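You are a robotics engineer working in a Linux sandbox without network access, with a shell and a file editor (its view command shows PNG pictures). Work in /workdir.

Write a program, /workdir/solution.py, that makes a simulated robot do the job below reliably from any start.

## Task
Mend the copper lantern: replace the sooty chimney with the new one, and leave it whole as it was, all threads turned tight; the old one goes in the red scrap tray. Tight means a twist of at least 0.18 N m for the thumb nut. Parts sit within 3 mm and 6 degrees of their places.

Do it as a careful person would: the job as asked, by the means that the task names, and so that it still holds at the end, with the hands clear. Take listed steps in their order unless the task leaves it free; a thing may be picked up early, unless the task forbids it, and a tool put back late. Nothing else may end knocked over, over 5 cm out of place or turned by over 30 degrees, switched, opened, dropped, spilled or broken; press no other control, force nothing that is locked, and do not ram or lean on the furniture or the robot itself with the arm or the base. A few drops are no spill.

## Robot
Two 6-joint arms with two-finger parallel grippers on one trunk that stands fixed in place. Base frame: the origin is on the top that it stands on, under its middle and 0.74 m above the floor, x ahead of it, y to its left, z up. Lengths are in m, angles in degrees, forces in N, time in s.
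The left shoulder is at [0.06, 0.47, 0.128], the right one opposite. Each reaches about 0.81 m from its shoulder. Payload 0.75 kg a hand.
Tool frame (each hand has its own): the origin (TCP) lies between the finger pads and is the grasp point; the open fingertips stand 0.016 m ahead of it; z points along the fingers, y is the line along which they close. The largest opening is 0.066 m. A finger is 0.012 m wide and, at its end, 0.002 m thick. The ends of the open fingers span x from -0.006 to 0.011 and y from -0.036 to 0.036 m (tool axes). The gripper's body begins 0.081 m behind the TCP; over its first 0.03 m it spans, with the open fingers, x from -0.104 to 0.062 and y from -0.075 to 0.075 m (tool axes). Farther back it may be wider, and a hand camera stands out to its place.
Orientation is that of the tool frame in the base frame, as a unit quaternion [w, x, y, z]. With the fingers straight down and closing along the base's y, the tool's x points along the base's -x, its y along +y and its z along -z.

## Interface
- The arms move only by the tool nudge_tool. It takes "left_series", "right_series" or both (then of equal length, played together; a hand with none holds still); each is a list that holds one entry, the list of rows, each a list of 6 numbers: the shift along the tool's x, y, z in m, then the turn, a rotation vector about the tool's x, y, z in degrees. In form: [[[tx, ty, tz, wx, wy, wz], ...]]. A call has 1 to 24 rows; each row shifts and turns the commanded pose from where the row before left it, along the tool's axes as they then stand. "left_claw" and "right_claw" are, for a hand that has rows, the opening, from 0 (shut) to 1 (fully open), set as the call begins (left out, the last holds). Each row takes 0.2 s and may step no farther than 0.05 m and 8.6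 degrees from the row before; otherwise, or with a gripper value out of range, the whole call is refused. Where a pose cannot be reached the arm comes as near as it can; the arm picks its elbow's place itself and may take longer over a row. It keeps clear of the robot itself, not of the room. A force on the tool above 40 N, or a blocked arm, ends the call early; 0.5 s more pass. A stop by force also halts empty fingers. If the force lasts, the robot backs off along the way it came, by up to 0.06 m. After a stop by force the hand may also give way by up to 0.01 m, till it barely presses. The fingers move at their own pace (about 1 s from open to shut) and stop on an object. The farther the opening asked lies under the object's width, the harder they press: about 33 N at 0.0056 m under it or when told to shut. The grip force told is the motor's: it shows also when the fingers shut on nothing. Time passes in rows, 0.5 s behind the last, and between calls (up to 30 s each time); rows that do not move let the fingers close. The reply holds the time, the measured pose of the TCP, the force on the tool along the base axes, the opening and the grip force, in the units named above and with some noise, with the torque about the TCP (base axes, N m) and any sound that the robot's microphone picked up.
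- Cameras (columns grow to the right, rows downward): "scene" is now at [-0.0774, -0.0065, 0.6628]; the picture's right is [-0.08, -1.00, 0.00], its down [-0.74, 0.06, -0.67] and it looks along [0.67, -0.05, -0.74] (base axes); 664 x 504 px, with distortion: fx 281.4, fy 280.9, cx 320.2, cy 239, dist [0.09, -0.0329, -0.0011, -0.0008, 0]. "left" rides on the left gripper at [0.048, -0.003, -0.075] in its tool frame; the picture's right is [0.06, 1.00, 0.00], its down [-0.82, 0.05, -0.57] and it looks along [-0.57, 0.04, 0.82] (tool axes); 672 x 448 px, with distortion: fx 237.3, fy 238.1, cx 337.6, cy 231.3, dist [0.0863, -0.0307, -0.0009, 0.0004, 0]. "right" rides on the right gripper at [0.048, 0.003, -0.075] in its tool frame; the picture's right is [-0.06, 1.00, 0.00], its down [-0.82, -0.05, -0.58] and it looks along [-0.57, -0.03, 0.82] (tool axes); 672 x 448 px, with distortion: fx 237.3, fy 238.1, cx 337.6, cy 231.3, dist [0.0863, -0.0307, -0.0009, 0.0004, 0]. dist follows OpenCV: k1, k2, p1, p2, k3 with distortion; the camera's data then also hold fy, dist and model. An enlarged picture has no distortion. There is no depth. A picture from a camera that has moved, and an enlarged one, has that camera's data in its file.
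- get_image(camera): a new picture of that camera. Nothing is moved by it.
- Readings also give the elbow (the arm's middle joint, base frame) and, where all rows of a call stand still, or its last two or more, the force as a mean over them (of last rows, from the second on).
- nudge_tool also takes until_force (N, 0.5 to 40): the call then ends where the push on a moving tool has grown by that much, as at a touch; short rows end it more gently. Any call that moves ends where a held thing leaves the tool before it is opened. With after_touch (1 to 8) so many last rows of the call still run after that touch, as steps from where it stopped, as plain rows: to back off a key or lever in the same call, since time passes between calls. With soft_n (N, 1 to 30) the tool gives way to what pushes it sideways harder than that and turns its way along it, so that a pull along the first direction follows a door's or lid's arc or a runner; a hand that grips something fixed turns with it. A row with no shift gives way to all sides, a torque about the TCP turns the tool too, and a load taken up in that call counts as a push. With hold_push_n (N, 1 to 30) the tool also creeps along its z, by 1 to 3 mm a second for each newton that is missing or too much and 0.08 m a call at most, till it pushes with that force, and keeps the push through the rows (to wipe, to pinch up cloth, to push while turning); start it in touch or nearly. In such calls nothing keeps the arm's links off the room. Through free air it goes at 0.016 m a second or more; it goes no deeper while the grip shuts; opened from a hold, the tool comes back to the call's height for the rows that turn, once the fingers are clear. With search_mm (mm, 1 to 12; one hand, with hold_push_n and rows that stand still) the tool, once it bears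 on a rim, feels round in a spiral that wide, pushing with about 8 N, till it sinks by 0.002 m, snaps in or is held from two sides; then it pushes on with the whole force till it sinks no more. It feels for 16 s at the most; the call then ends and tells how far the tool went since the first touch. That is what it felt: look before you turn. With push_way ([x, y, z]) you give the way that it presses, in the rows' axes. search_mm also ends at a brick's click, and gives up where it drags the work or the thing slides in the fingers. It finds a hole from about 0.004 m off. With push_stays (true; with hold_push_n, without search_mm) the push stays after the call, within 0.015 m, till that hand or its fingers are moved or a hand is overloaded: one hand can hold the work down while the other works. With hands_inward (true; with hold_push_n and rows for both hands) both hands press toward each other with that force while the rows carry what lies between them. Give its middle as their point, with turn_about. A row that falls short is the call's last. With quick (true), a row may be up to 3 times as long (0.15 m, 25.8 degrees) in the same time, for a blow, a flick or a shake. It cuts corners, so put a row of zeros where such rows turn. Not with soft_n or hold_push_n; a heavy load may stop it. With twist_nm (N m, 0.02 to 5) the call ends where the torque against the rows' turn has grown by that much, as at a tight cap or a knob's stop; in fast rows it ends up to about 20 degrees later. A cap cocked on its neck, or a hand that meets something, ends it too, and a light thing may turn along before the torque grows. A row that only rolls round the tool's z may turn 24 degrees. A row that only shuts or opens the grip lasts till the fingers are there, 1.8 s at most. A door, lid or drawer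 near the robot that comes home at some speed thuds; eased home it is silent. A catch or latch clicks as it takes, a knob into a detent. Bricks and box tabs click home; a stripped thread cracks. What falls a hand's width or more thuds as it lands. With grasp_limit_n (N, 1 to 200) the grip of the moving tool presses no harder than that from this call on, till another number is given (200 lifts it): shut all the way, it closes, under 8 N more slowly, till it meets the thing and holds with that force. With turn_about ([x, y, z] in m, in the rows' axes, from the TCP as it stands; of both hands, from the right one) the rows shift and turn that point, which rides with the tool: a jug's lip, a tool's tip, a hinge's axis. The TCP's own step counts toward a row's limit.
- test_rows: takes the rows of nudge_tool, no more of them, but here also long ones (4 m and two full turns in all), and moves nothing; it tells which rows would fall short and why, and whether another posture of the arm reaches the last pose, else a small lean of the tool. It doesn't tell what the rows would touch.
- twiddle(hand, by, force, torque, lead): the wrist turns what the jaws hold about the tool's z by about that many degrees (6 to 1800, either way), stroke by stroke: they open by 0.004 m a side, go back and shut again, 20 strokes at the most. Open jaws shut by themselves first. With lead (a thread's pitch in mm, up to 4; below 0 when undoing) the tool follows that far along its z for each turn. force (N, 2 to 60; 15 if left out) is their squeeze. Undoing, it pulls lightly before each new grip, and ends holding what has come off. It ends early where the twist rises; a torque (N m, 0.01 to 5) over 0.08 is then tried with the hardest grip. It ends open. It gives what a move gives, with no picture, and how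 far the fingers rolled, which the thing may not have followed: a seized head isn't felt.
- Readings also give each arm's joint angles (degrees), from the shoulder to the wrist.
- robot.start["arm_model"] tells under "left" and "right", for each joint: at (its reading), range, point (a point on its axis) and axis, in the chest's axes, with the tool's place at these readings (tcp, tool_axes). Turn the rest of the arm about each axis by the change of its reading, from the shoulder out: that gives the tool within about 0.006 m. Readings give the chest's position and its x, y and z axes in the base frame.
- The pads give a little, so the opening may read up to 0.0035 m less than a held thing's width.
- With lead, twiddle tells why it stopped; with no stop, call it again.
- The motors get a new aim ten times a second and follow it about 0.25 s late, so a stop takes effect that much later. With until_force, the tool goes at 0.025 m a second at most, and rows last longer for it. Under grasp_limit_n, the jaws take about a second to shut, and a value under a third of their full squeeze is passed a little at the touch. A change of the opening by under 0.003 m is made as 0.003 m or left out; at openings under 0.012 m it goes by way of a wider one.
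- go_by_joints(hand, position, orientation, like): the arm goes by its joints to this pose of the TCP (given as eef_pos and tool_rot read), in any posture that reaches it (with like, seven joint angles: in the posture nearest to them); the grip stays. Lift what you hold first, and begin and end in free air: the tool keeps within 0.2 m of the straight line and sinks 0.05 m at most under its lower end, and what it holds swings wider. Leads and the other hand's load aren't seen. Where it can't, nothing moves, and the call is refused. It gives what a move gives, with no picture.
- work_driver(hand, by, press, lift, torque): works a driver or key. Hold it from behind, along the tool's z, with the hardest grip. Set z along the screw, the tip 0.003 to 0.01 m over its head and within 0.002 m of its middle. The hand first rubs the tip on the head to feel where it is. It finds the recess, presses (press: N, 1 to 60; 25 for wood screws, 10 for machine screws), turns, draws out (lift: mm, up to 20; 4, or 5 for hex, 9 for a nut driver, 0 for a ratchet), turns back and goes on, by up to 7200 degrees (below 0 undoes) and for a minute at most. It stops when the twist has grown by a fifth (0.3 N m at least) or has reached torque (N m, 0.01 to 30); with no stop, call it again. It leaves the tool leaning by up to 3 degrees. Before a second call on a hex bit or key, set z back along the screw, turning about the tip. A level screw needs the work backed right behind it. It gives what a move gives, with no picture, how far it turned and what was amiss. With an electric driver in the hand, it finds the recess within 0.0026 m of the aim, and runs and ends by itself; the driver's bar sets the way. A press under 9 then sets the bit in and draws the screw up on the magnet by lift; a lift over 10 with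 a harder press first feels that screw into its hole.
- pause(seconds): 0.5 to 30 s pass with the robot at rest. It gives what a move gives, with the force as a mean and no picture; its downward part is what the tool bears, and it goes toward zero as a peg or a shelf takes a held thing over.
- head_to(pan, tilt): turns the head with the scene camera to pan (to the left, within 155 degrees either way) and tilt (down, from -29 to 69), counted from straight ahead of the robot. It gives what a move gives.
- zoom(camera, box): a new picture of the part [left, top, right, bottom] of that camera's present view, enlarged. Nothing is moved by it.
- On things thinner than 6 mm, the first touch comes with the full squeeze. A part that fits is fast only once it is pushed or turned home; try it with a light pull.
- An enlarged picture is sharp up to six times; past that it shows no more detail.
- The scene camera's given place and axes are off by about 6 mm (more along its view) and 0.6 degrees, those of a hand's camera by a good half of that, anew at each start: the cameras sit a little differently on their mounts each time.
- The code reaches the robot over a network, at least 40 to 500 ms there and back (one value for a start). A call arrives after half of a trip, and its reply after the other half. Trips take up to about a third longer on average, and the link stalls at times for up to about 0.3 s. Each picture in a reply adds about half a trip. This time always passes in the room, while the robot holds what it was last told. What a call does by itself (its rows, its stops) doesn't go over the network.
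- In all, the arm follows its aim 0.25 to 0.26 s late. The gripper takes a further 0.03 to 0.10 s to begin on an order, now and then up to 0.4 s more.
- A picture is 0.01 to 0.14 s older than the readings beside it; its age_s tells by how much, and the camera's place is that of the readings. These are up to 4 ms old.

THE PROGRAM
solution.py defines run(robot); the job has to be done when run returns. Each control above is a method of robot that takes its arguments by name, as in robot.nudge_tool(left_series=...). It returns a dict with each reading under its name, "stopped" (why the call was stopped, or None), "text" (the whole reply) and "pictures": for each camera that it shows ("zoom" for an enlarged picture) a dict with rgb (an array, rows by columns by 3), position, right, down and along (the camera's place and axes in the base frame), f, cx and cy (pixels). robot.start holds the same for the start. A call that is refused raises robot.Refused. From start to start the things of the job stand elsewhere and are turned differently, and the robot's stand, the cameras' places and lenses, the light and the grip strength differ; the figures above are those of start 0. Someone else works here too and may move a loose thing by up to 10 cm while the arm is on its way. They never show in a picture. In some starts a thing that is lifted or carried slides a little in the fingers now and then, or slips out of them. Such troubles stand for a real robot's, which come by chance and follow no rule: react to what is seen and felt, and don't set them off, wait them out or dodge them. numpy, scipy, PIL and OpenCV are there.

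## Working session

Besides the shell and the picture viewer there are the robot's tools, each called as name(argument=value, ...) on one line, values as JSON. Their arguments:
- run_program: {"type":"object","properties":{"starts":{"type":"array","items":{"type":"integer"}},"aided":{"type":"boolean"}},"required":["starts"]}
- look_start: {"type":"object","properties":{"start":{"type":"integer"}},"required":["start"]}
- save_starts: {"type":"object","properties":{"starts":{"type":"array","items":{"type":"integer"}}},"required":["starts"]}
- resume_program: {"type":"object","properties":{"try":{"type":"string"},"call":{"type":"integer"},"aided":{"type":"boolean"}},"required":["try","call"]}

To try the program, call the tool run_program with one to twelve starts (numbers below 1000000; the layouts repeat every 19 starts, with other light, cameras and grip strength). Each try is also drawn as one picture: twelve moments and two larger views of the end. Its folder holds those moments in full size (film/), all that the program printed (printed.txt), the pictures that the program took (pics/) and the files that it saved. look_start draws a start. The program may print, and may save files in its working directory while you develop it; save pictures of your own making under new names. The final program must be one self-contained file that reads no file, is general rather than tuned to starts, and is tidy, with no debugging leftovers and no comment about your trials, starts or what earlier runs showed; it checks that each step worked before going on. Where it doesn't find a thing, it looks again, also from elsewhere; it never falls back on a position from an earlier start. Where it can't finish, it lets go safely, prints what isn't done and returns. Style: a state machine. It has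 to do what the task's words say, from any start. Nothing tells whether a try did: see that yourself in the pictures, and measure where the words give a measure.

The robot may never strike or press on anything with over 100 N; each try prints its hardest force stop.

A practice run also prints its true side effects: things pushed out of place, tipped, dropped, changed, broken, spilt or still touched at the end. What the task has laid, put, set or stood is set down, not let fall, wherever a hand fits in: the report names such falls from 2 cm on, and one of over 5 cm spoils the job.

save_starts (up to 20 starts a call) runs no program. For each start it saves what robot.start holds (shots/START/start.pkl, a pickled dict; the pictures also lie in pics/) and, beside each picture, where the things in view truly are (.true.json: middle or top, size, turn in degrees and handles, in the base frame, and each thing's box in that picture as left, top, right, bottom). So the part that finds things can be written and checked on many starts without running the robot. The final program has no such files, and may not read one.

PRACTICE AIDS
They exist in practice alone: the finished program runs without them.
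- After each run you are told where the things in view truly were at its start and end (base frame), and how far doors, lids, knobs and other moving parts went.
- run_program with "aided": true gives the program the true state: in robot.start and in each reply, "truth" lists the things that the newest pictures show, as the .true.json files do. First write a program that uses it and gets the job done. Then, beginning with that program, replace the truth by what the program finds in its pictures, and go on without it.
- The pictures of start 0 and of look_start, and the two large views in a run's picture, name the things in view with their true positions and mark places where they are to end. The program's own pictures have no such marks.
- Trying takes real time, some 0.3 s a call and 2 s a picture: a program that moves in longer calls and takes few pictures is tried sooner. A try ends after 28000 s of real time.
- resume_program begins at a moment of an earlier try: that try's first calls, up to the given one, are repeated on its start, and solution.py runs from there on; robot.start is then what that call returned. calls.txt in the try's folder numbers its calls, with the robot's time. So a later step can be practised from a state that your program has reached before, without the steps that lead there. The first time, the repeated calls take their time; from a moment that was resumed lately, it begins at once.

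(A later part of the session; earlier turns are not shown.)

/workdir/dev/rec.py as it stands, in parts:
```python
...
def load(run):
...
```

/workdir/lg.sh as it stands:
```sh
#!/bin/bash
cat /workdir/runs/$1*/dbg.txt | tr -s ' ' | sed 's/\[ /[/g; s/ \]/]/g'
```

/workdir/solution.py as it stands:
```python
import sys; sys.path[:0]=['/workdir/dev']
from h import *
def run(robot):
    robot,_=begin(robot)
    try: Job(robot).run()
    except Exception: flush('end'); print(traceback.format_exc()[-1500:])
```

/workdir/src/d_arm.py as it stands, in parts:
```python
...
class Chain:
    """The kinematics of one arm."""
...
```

View /workdir/v/a.png

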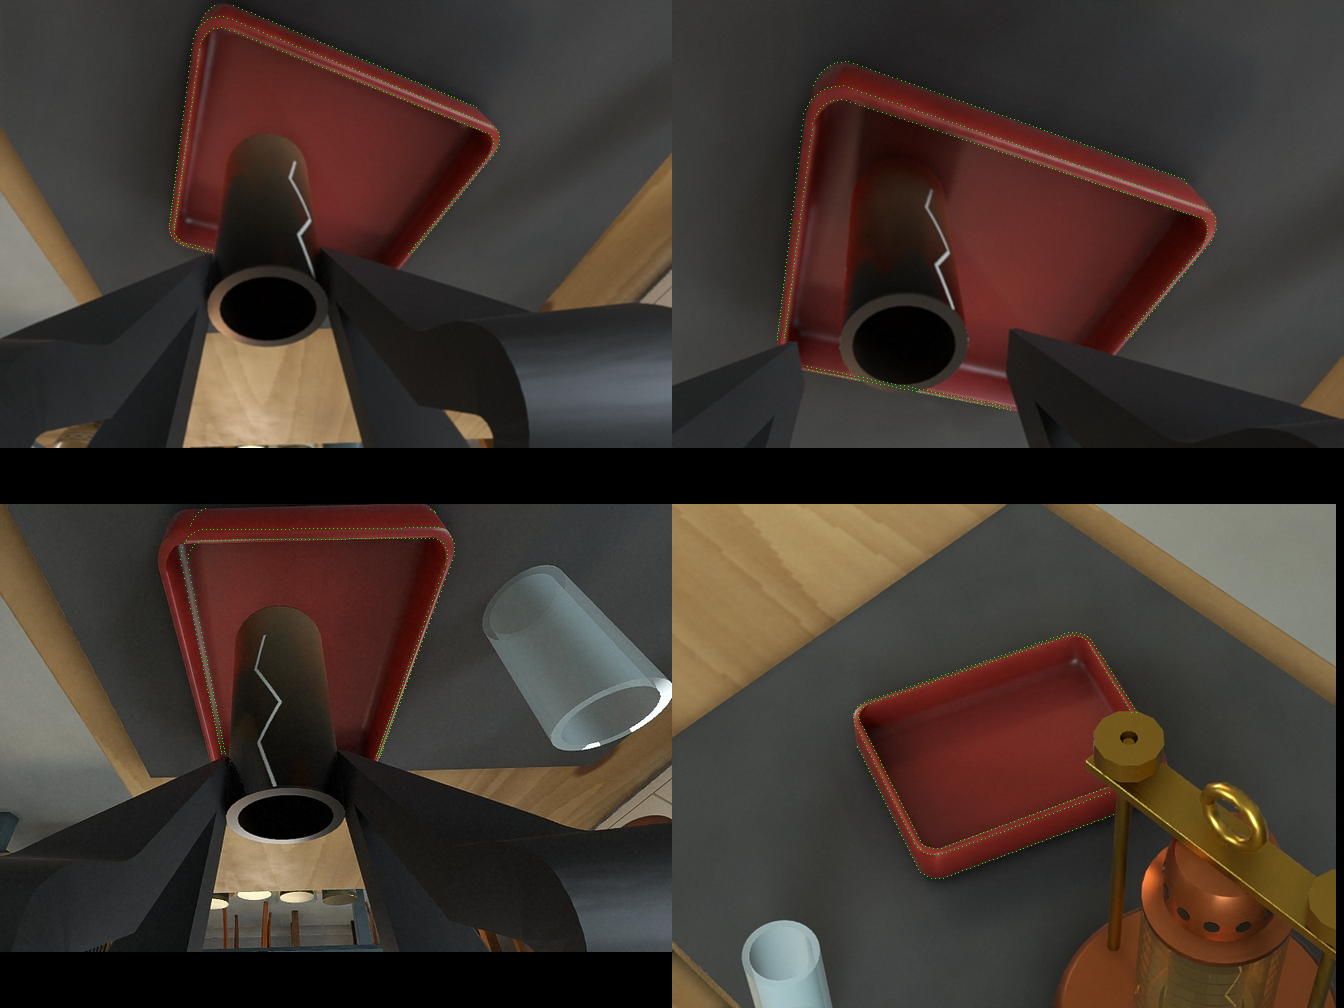

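```bash
cd /workdir; ./lg.sh 022_start0 | sed -n '/draw_near/,$p' | grep -v fit | head -42 | cut -c1-150; python - <<'E'
import sys,pickle; sys.path[:0]=['/workdir/src']
from d_arm import *
c=Chain(pickle.load(open('/workdir/shots/7/start.pkl','rb')),'right'); print(c.lengths,c.wrist,c.shoulder,(c.low/DEG).round(),(c.high/DEG).round())
E
```

```text
===== draw_near 19.4 cpu 7
KEEP 15
PICK lantern [293. -37. 10.] yaw -18 lean 0
 #16 22.8 r travel/sweep 3 [274.8 -50.7 254.7] lag [-0.2 0.8 0.7 0.1 0.2 0.1] F [-4.5 -9.6 -6.1] Tz -0.01 w 29.9
 #17 24.6 r travel/sweep 6 [295.7 -34.9 246.8] lag [0.3 0.3 1.5 0.1 -0.3 -0.3] F [-4.9 -9.8 -5.9] Tz 0.09 w 29.9
 #18 25.8 r travel/sweep 3 [296.3 -32.8 236.7] lag [-0.3 1.9 0.3 -0.2 -0.1 -0.2] F [6.6 11.3 4.7] Tz -0.07 w 29.9
 travel 1.2 s
 true [290 -35 100]
 look lantern [292.6 -35.7 10.] 44.2 rise 1.3 skew [1.3 2.2 -0.]
 #20 27.9 r settle/glide 4 [295.2 -32. 225.9] lag [-0.3 2.6 -1.1 0.1 0.9 0.2] F [6.1 10.7 4.4] Tz -0.07 w 29.9
 #21 28.9 r pick/settle 2 [294.4 -33.4 224.7] lag [-0.3 2.1 -0.1 0.2 0.1 -0.2] F [5.1 8.7 3.2] Tz 0.05 w 29.9
 true [290 -35 100]
 look lantern [292.9 -35.5 10.] 44.1 rise 0.3 skew [1.4 2.2 0.]
 #23 30.4 r settle/glide 3 [295. -33.1 213.9] lag [0.4 2.5 -0.8 0.1 0.7 -0.4] F [5.3 10.6 4.] Tz 0.05 w 29.9
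 #24 31.3 r pick/settle 2 [294.9 -33.6 212.3] lag [0.4 2.3 -0.5 -0.3 0.5 -0.2] F [6.3 8.6 4.4] Tz 0.07 w 29.9
 #25 32.7 r shut/relax 4 [295. -33.5 212.3] lag [0. 1.4 0.3 -0.1 0.1 0.] F [-0.7 -2.5 0.3] Tz 0.03 w 5.4
 #26 33.9 r settle/glide 3 [295. -33.2 212.4] lag [0.1 1.5 1.3 0.1 -0. 0.1] F [-7.1 -10.5 -10.3] Tz -0.11 w 5.4
 #27 35.1 r settle/glide 3 [294.8 -33.7 212.5] lag [0.3 3.3 1.6 -0. 0.1 -0.5] F [-0.9 -1. -14.] Tz 0.01 w 5.4
 #28 36.3 r settle/glide 3 [295.7 -32.9 212.7] lag [-0.3 4. 1.9 0.1 0.4 -0.5] F [0.1 -1.5 -16.2] Tz 0.06 w 5.4
 #29 37.5 r settle/glide 3 [294.6 -32.4 214.1] lag [-0.3 4.5 1.9 0. 0.1 -0.5] F [-0.4 -1.4 -21.5] Tz 0.07 w 5.4
PLACE lantern [193. -77. 10.] None yaw -27
 #30 40.5 r place/glide 12 [203.3 -79.3 224.6] lag [-1.2 3.5 0.4 -0.6 0. -0.4] F [7. 11.7 -8.8] Tz 0.02 w 5.4
 #32 41.6 r place/creep 2 [200.6 -74.2 225.2] lag [-1.5 1.4 1.6 -0.7 -0.1 0.4] F [1. -7.4 -15.] Tz -0.07 w 5.4
 #33 42.8 r place/creep 2 [199.9 -73.8 224.9] lag [-1.4 1.2 -0.5 -0.7 0.1 0.1] F [4.6 5.7 6.5] Tz -0.08 w 5.4
 #34 43.8 r place/creep 2 [199.8 -73.6 224.9] lag [-1.4 1. -0.5 -0.7 0. -0.4] F [6.3 5.5 7.1] Tz 0.06 w 5.4
 #35 44.8 r place/creep 2 [199.6 -73.9 224.9] lag [-1.3 0.8 -0.5 -0.7 -0. -0.4] F [6. 6.9 7.8] Tz 0.07 w 5.4
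 #36 45.8 r place/creep 2 [199.4 -74.1 224.9] lag [-1.3 0.6 -0.3 -0.7 -0.2 -0.3] F [6.1 6.3 9.] Tz 0.08 w 5.4
 #37 46.8 r place/creep 2 [199.6 -73.8 224.8] lag [-1.3 0.7 -0.7 -0.8 -0.2 0.2] F [6.4 5.8 10.4] Tz 0.0 w 5.4
Traceback (most recent call last):
 File "solution.py", line 5, in run
 try: Job(robot).run()
 ~~~~~~~~~~~~~~^^
 File "/workdir/src/g_job.py", line 33, in run
 state = getattr(self, state.name.lower())() or self.next_state()
 ~~~~~~~~~~~~~~~~~~~~~~~~~~~~~~~~~^^
 File "/workdir/dev/h.py", line 15, in g
 try: r=f(self,*a,**k); return r
 ~^^^^^^^^^^^^^
 File "/workdir/src/g_job.py", line 92, in draw_near
 if shift is None or not self.move(world.foot, [shifted(start, shift)]):
 ~~~~~~~~~^^^^^^^^^^^^^^^^^^^^^^^^^^^^^^^^^^^^^
 File "/workdir/src/g_job.py", line 208, in move
(0.3058640384223029, 0.30003143168674845) [-2.61473213e-06 -3.23851774e-05 -1.99739378e-01] [ 0.0598 -0.47    0.1279] [-173. -102.   20. -173. -103. -173.] [173.  68. 176. 173. 124. 173.]
```

```bash
cd /workdir; ./lg.sh 022_start13 | grep -E "KEEP|=====" | tr '\n' ' '; echo; ./lg.sh 022_start13 | sed -n '/#394/,$p' | grep -v "fit \|true" | head -44 | cut -c1-170 | sed 's/skew.*held/held/'
```

```text
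===== prepare 0.0 cpu 1 KEEP 0 ===== survey 8.4 cpu 1 KEEP 6 ===== take_off 21.0 cpu 7 KEEP 15 ===== take_off 172.4 cpu 20 KEEP 109 ===== take_off 322.1 cpu 34 KEEP 202 ===== take_off 368.4 cpu 42 KEEP 236 ===== take_off 409.4 cpu 49 KEEP 265 ===== scrap 458.5 cpu 56 KEEP 301 ===== put_on 530.6 cpu 69 KEEP 354 
 #394 585.4 r shut/relax 4 [393.9 -160.5 81.5] lag [0.1 1.2 0.3 -0.6 0.1 0.2] F [-0.5 -0.3 -1.] Tz 0.04 w 31.2
 #395 586.6 r settle/glide 3 [393.5 -161. 90.6] lag [0.1 2. 0.7 -0.4 0. 0.] F [0.2 0. -4.5] Tz 0.03 w 31.2
PLACE new chimney [0. 0. 38.] lantern yaw 10
 #396 591.1 r travel/sweep 8 [301. -116.4 239.4] lag [0.2 2. 0.7 -0.5 0. 0.7] F [0.2 -0.3 -4.1] Tz -0.09 w 31.2
 #397 592.7 r travel/sweep 5 [258.8 -73.2 158.7] lag [-0.1 0.6 -0.2 -0.5 0.2 -0.1] F [2. 0.7 1.9] Tz 0.08 w 31.2
 travel 2.3 s
 look lantern [256.3 -76. 10.] 43.7 rise -3.8 held [3.8 0.1 71.9] [-0.6 -0.1] to seat [1.2 -0.8 41.7]
 #399 594.4 r settle/glide 3 [257.7 -72.9 149.3] lag [-0.2 0.5 0. -0.2 -0.1 -0.] F [1. 1.2 2.7] Tz 0.05 w 31.2
 #400 596.4 r settle/glide 4 [256.6 -72.7 135.8] lag [0.1 0.8 -0.2 -0.6 0.3 0.4] F [1.3 1.8 1.8] Tz 0.0 w 31.0
 look lantern [256.4 -75.7 10.] 43.4 rise -3.6 held [4. 0.1 72.] [-0.6 -0.1] to seat [-0.8 -0.2 16.1]
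 #402 597.8 r insert/creep 2 [256.6 -72.9 134.2] lag [0.4 2.2 -0.1 -0.6 0.3 0.3] F [3.3 6. -0.2] Tz 0.05 w 31.0
 #403 598.8 r insert/creep 2 [257. -71.8 134.2] lag [0.5 2.1 -0.3 -0.7 0.3 0.6] F [2.6 6.7 0.9] Tz -0.02 w 31.0
 #404 599.8 r insert/creep 2 [257.2 -71.6 134.] lag [0.4 0.5 -0.2 -0.6 0. 0.5] F [-0.3 0.4 5.] Tz -0.02 w 31.0
 #405 600.9 r insert/creep 2 [257.2 -71.6 133.9] lag [0.4 0.5 -0.3 -0.5 -0. 0.5] F [1. 2.8 8.2] Tz -0.04 w 31.0
 #406 601.9 r insert/creep 2 [257.3 -71.6 133.9] lag [0.4 0.5 -0.4 -0.5 0.3 0.6] F [-1.7 -1. 6.5] Tz -0.04 w 31.0
 #407 602.9 r insert/creep 2 [257.3 -71.6 133.9] lag [0.4 0.4 -0.4 -0.4 0.4 0.5] F [-1. -0.5 7.] Tz -0.07 w 31.0
 look lantern [256.3 -75.6 10.] 43.4 rise -3.2 held [3.9 0.2 71.9] [-0.6 -0.1] to seat [1.4 1.1 14.3]
 #409 604.2 r insert/creep 2 [257.4 -71.6 134.4] lag [0.4 0.6 0.6 -0.4 -0.1 0.4] F [-1.4 -1.9 2.] Tz -0.03 w 31.0
 #410 605.3 r insert/creep 2 [257.4 -72. 134.3] lag [-0. 0.5 -0.2 -0.4 -0. 0.4] F [-0.5 -0.7 4.1] Tz -0.06 w 31.0
 #411 606.3 r insert/creep 2 [257.3 -72.2 134.2] lag [-0. 0.5 -0.3 -0.4 0.1 0.3] F [-0.8 -1.8 4.5] Tz -0.08 w 31.0
 #412 607.3 r insert/creep 2 [257.5 -71.6 134.1] lag [0. 0.3 -0.2 -0.5 0.1 0.2] F [1.2 2.8 10.3] Tz 0.05 w 31.0
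 #413 608.3 r insert/creep 2 [257.5 -71.9 134.1] lag [0. 0.4 -0.2 -0.5 -0. 0.2] F [0. -1.2 5.6] Tz 0.01 w 31.0
 #414 609.3 r insert/creep 2 [257.5 -72. 134.1] lag [0. 0.3 -0.3 -0.5 -0. 0.2] F [1.7 0.9 7.] Tz 0.06 w 31.0
 look lantern [256.3 -75.7 10.] 43.4 rise -3.2 held [3.5 0.6 71.8] [-0.2 -0.5] to seat [1.4 1. 14.2]
 look lantern [256.3 -75.6 10.] 43.4 rise -3.2 held [3.4 0.6 71.8] [-0.2 -0.5] to seat [1.4 1.1 14.2]
 #417 611.0 r insert/creep 2 [257.3 -72.5 134.3] lag [-0.1 0.5 0.7 -0.2 -0.1 0.1] F [-2.5 -6.2 -0.6] Tz 0.06 w 31.0
 #418 612.0 r insert/creep 2 [257.3 -72.5 134.3] lag [-0.1 0.4 0.7 -0.3 -0. 0.] F [-2.2 -5.6 0.] Tz 0.03 w 31.0
 #419 613.0 r insert/creep 2 [257.4 -72.3 134.3] lag [-0.1 0.4 0.6 -0.3 0.1 0.] F [-3.1 -7.2 0.5] Tz 0.02 w 31.0
 #420 614.1 r insert/creep 2 [257.7 -71.4 134.1] lag [-0.1 0.4 -0.3 -0.3 0.2 0.1] F [1.8 3.1 9.8] Tz 0.04 w 31.0
 look lantern [256.4 -75.5 10.] 43.4 rise -3.3 held [3.6 0.7 71.7] [-0.2 -0.6] to seat [1.4 1. 14.3]
 #422 615.4 r insert/creep 2 [257.4 -72.2 133.9] lag [-0.1 0.5 -0.3 -0.3 -0. 0.1] F [0.2 -1.2 3.5] Tz 0.03 w 31.0
 #423 616.5 r insert/creep 2 [257.3 -72.4 133.9] lag [-0.1 0.5 -0.2 -0.3 0. 0.1] F [0.2 -2.6 3.9] Tz 0.05 w 31.0
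 #424 617.5 r insert/creep 2 [257.3 -72.3 133.8] lag [-0.1 0.4 -0.2 -0.3 0.3 0.2] F [-0.1 -1.5 7.5] Tz 0.03 w 31.0
 #425 618.5 r insert/creep 2 [257.4 -71.9 133.8] lag [-0.1 0.4 -0.3 -0.3 0.3 0.3] F [1.3 0.1 8.3] Tz 0.07 w 31.0
 #426 619.5 r insert/creep 2 [257.2 -72.7 133.7] lag [-0. 0.5 -0.2 -0.4 0.3 0.5] F [-1.9 -3.1 2.9] Tz -0.05 w 31.0
 #427 620.5 r insert/creep 2 [256.9 -72.8 133.7] lag [0. 0.4 -0.3 -0.5 0.7 0.5] F [-1. -2.1 7.1] Tz -0.03 w 31.0
 look lantern [256.2 -75.6 10.] 43.4 rise -3.2 held [1.8 1. 71.6] [1.4 -0.9] to seat [1.2 1.1 14.1]
 look lantern [256. -75.6 10.] 43.2 rise -3.0 held [1.8 1. 71.6] [1.3 -0.9] to seat [1.2 1.1 14.3]
 #430 622.2 r insert/creep 2 [257.1 -72.4 134.1] lag [-0.1 0.5 0.7 -0.2 -0.2 0.] F [-3.5 -5.7 -0.5] Tz 0.08 w 31.0
 #431 623.3 r insert/creep 2 [257. -72.4 134.1] lag [-0.1 0.3 0.8 -0.2 -0.3 0.] F [-1.3 -5.4 1.8] Tz 0.02 w 31.0
 #432 624.3 r insert/creep 2 [257. -72.6 134.1] lag [-0.1 0.4 0.6 -0.2 0. 0.1] F [-2.5 -5.5 1.2] Tz 0.04 w 31.0
 #433 625.3 r insert/creep 2 [257.1 -72.4 134.] lag [-0.1 0.3 -0.2 -0.3 -0. 0.1] F [0.5 0. 5.] Tz -0.01 w 31.0
 look lantern [256.2 -75.7 10.] 43.5 rise -3.7 held [1.1 1.1 71.6] [2. -1.] to seat [1.1 0.9 13.8]
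 #435 626.8 r insert/creep 2 [256.8 -73.3 133.3] lag [-0.1 0.3 1. -0.3 -0.2 0.5] F [-2.8 -7.1 -0.5] Tz -0.03 w 30.8
```

```bash
cd /workdir; grep -lE "Tz -?0\.[34]" runs/*/dbg.txt runs/*/printed.txt 2>/dev/null; for r in 015 016; do ls runs/${r}_*/ | grep -v jpg | tr '\n' ' '; echo; done; ./lg.sh 022_start13 | grep -E "turn_nut" | head -12 | cut -c1-150
```

```text
runs/014_start0/dbg.txt
runs/017_start6/dbg.txt
dbg.txt film film.png log.pkl pics printed.txt solution.py views.pkl 
167.st 198.st 62.st 97.st calls.txt dbg.txt film film.png log.pkl pics printed.txt solution.py views.pkl 
 #30 41.8 r unscrew/turn_nut 9 [292.3 -38.1 198.3] lag [-0.1 1.3 0.4 0.3 0.1 0.3] F [0.1 0.6 0.2] Tz -0.06 w 24.4
 #36 52.0 r turn_nut/roll 16 [292.4 -41.3 199.8] lag [-0. 1.3 0.2 -0. 0.1 0.7] F [0.7 0.6 0.6] Tz -0.07 w 24.6
 #41 62.3 r turn_nut/roll 16 [292. -41.6 200.8] lag [0.1 1.3 0.2 0.1 0.1 0.5] F [3.8 3.4 3.1] Tz -0.06 w 24.8
 #46 73.1 r turn_nut/roll 16 [292.1 -41.6 201.8] lag [0.1 1.4 0.1 0. 0.2 0.4] F [2. 3.5 0.6] Tz -0.08 w 24.6
 #54 86.4 r turn_nut/roll 16 [292.1 -41.5 202.6] lag [0. 1.2 0.3 -0. 0.3 0.9] F [-1.3 -3.4 -0.6] Tz -0.06 w 24.8
 #59 97.0 r turn_nut/roll 16 [292.6 -41.4 203.5] lag [0. 1.2 0.4 -0.2 0. 0.6] F [0.3 -0.8 0.6] Tz -0.05 w 24.6
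 #65 108.6 r turn_nut/roll 16 [293.4 -40.9 204.7] lag [-0. 1.3 0.2 -0.2 -0.1 0.8] F [4.5 7. 6.2] Tz -0.11 w 24.6
 #71 119.9 r turn_nut/roll 16 [293.3 -41. 205.3] lag [-0.1 1.2 0.3 -0.3 -0. 0.8] F [1.3 3.3 0.3] Tz -0.09 w 24.6
 #77 131.8 r turn_nut/roll 16 [292.8 -41.6 206.7] lag [0. 1.3 0.1 -0.3 0.2 0.7] F [1.7 3.9 1.8] Tz -0.05 w 24.6
 #121 191.5 r unscrew/turn_nut 9 [221.2 -108.3 196.1] lag [0.1 1.1 0.3 -0. 0.2 0.5] F [-1.8 -1.3 0.5] Tz -0.09 w 24.6
 #129 203.7 r turn_nut/roll 16 [221.4 -111.9 200.1] lag [0.1 1. 0.2 -0.3 0.4 0.6] F [-0.7 -2.5 0.4] Tz -0.08 w 25.2
 #136 216.0 r turn_nut/roll 16 [220.6 -112.9 200.8] lag [0.1 1. 0.3 -0.2 0.3 0.9] F [-0.3 -1.1 2.8] Tz -0.07 w 25.2
```

```bash
cd /workdir; for r in 014 017; do ./lg.sh $r | grep -v "fit \|true\|look" | grep -B14 -A4 -E "Tz -?0\.[34]" | head -36 | cut -c1-130 | sed 's/^ #[0-9]* [0-9.]* r //'; echo ==; done; grep -n -i -B3 -A8 "tight\|roll" runs/017_start6/solution.py | head -40
```

```text
unscrew/settle 2 [327.2 3.5 196.3] lag [-0.1 3. -1.8 -1. 1.4 0.4] F [3.8 5.9 0.7] Tz 0.02 w 37.7
unscrew/settle 2 [326.4 3. 193.3] lag [-0.1 2.4 -1.5 -0.9 0.7 0.8] F [7.2 12.6 4.4] Tz -0.05 w 37.7
shut/relax 2 [326.1 2.5 193.] lag [0.2 1.9 -1.5 -1. 1.1 0.6] F [-2. -2.4 -0.1] Tz 0.06 w 25.8
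unscrew/roll 16 [325. 5.2 191.7] lag [0.5 1.8 -1.1 -1. 0.3 0.7] F [2.3 5.4 0.3] Tz -0.12 w 24.8
unscrew/relax 2 [324.3 4.6 191.5] lag [0.2 1.9 -1.6 -0.9 1.3 0.6] F [-1.1 -0.9 -0.6] Tz -0.02 w 37.7
unscrew/roll 13 [342.5 -5.9 192.8] lag [-1.6 1.7 -1.5 -1.9 1.1 -0.5] F [3.3 -3.9 0.9] Tz 0.16 w 37.4
NUT 2 [50.7 0.2 164.5] 30
settle/glide 4 [342.3 -2.5 194.4] lag [-1.4 0.6 -0.5 -1.8 0.6 0.1] F [-2.3 -13. -3.] Tz 0.18 w 37.4
settle/glide 4 [342. -1.5 194.4] lag [-2.3 0.8 -1. -2.3 0.8 0.1] F [-1.3 -12.4 -1.3] Tz 0.12 w 37.1
settle/glide 4 [338.2 0.7 196.] lag [-2.8 0.5 -1.6 -2.5 0.9 0.] F [2.7 -8.6 3.3] Tz 0.14 w 36.7
settle/glide 3 [337.4 1.8 196.3] lag [-3.4 0.4 -1.6 -2.4 1.1 -0.] F [1. -14.6 3.9] Tz 0.18 w 36.7
shut/relax 2 [332.7 5.3 194.8] lag [-1.2 1. -1.8 -1.5 1. 0.3] F [1.1 -1.2 1.9] Tz 0.04 w 22.1
unscrew/roll 16 [316.5 14.4 192.5] lag [0.5 1.5 -2.2 -1. 1.3 1.5] F [1.7 4.3 8.2] Tz -0.17 w 0.0
unscrew/relax 2 [316.2 14.1 192.8] lag [-1.7 0.7 -1.5 -1.7 1. 0.5] F [1.4 -5.2 5.7] Tz -0.24 w 0.0
unscrew/roll 13 [291.3 28.9 191.5] lag [1. 1.9 -3.5 -0.8 2. -0.7] F [-5.2 -9.1 0.9] Tz 0.39 w 37.7
NUT 3 [50.3 0.5 160.2] 19
settle/glide 6 [295. 24.1 192.8] lag [3.5 1.1 -2.4 0.1 0.2 0.1] F [-0.9 12.1 9.6] Tz 0.11 w 37.1
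settle/glide 6 [306.2 15.7 195.8] lag [4.7 -0. -2.3 1.2 0.4 0.5] F [-8.7 4.8 12.1] Tz 0.01 w 38.1
settle/glide 5 [319.9 6.7 198.9] lag [4.7 -0.6 -2.8 1.4 0.6 0.8] F [-6.1 9.4 19.8] Tz -0.02 w 37.7
==
 travel 0.9 s 0.025 [40. 20.1]
travel/sweep 5 [49.4 -60.7 157.7] lag [-0.2 2.2 0.9 -0.8 -0.6 0.6] F [0.2 -0.3 -3.8] Tz 0.09 w 65.9
travel/sweep 17 [101.4 -75.9 130.4] lag [-0.5 1.2 -0.5 -0.3 0.6 0.3] F [-0.1 0.9 0.8] Tz 0.03 w 65.9
travel/sweep 3 [100.6 -74.8 117.1] lag [-0.4 2.3 -0.6 -0.5 0.7 0.4] F [0.7 6.5 0.1] Tz 0.03 w 65.9
 travel 1.1 s 0.025 [21. 17.1]
travel/sweep 4 [101.2 -76.8 156.9] lag [0.4 2.1 1.2 -1.1 -0.2 1.7] F [0.2 0.1 -3.1] Tz -0.03 w 65.9
travel/sweep 6 [67.1 -71.6 157.4] lag [-0.4 1.3 0.5 -0.2 0.4 0.6] F [3.4 -5.4 -1.3] Tz 0.07 w 65.9
travel/sweep 4 [68.2 -69.6 129.8] lag [-0.6 0.8 -2.4 0.2 3. -1.9] F [-0.5 0.4 1.3] Tz 0.01 w 65.9 right hand out of 
 travel 0.9 s 0.025 [17.1 16.3]
travel/sweep 5 [67.5 -66.1 220.3] lag [0.3 3. -2.4 -0.4 2.6 -1.1] F [-0.7 -1. -4.4] Tz 0.01 w 65.9
travel/sweep 38 [109.3 -78.8 130.8] lag [0.7 1. -1.8 -1.8 2.1 3.3] F [1. 6. -0.4] Tz 0.01 w 65.9
travel/sweep 3 [110. -76.7 116.] lag [0.7 -0.4 -1.5 -1.8 2. 2.8] F [0. 0.6 2.4] Tz -0.05 w 65.9
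 travel 0.9 s 0.025 [21.5 -1.2]
travel/sweep 5 [107.5 -73.6 203.1] lag [0.4 1.7 -1.6 -1.3 2. 2.3] F [0.3 0. -4.1] Tz 0.04 w 65.9
travel/sweep 6 [132. -73.7 141.6] lag [2.1 -2.2 -2. -0.5 1.6 2.8] F [-7. -5.2 18.3] Tz -0.41 w 65.9
travel/sweep 3 [131.7 -72.5 140.8] lag [0. 0. 0. 0. 0. 0.] F [-0.1 0.1 -1.2] Tz 0.01 w 65.9 stops so far: 1, the har
 travel 1.1 s 0.025 [-0.8 -14.1]
skip sooty chimney 90 45 0.15 stopped in row 3 (right hand): the force on the tool passed its limit at 42 N (the readings are from
travel/sweep 5 [76.7 -81.1 167.9] lag [-0.2 0.5 -0.2 -0.4 -0.4 -0.2] F [3.3 6.1 -0.2] Tz 0.12 w 65.9 stops so far: 1
==
9-    for k in range(9):
10-        R.settle(tool(),0.7*MM,1*MM,4)
11-        R.shut(nut,40 if k==0 else 12)
12:        R.roll(-300*DEG); R.relax(opening=nut.opening); R.roll(300*DEG,24*DEG)
13-        R.look(W.foot,4*MM,0,without=[nut])
14-        T,sh=R.fit_part(R.view,nut,nut.pose,[2*MM,2*MM,3*MM,.3*DEG,.3*DEG,20*DEG],4*MM); flush('nut')
15-        L=inv(W.foot.pose)@T; nut.put(upright(L[:3,3],bearing(L[:3,0])),W.foot); print('NUT',k,(L[:3,3]/MM).round(1),round(bearing(L[:3,0])/DEG%30))
16-def move(R,W,part,goal,base=None):
17-    best=(np.inf,)
18-    for lean in np.arange(0,51,5)*DEG:
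19-        if 5*lean>best[0]: break
20-        a=R.stance(part,part.pose,lean,part.lift if part.base is W.foot else 0); b=R.stance(part,(base.pose if base else np.eye(4))@goal,lean,part.lift if base is W.foot else 0)
```

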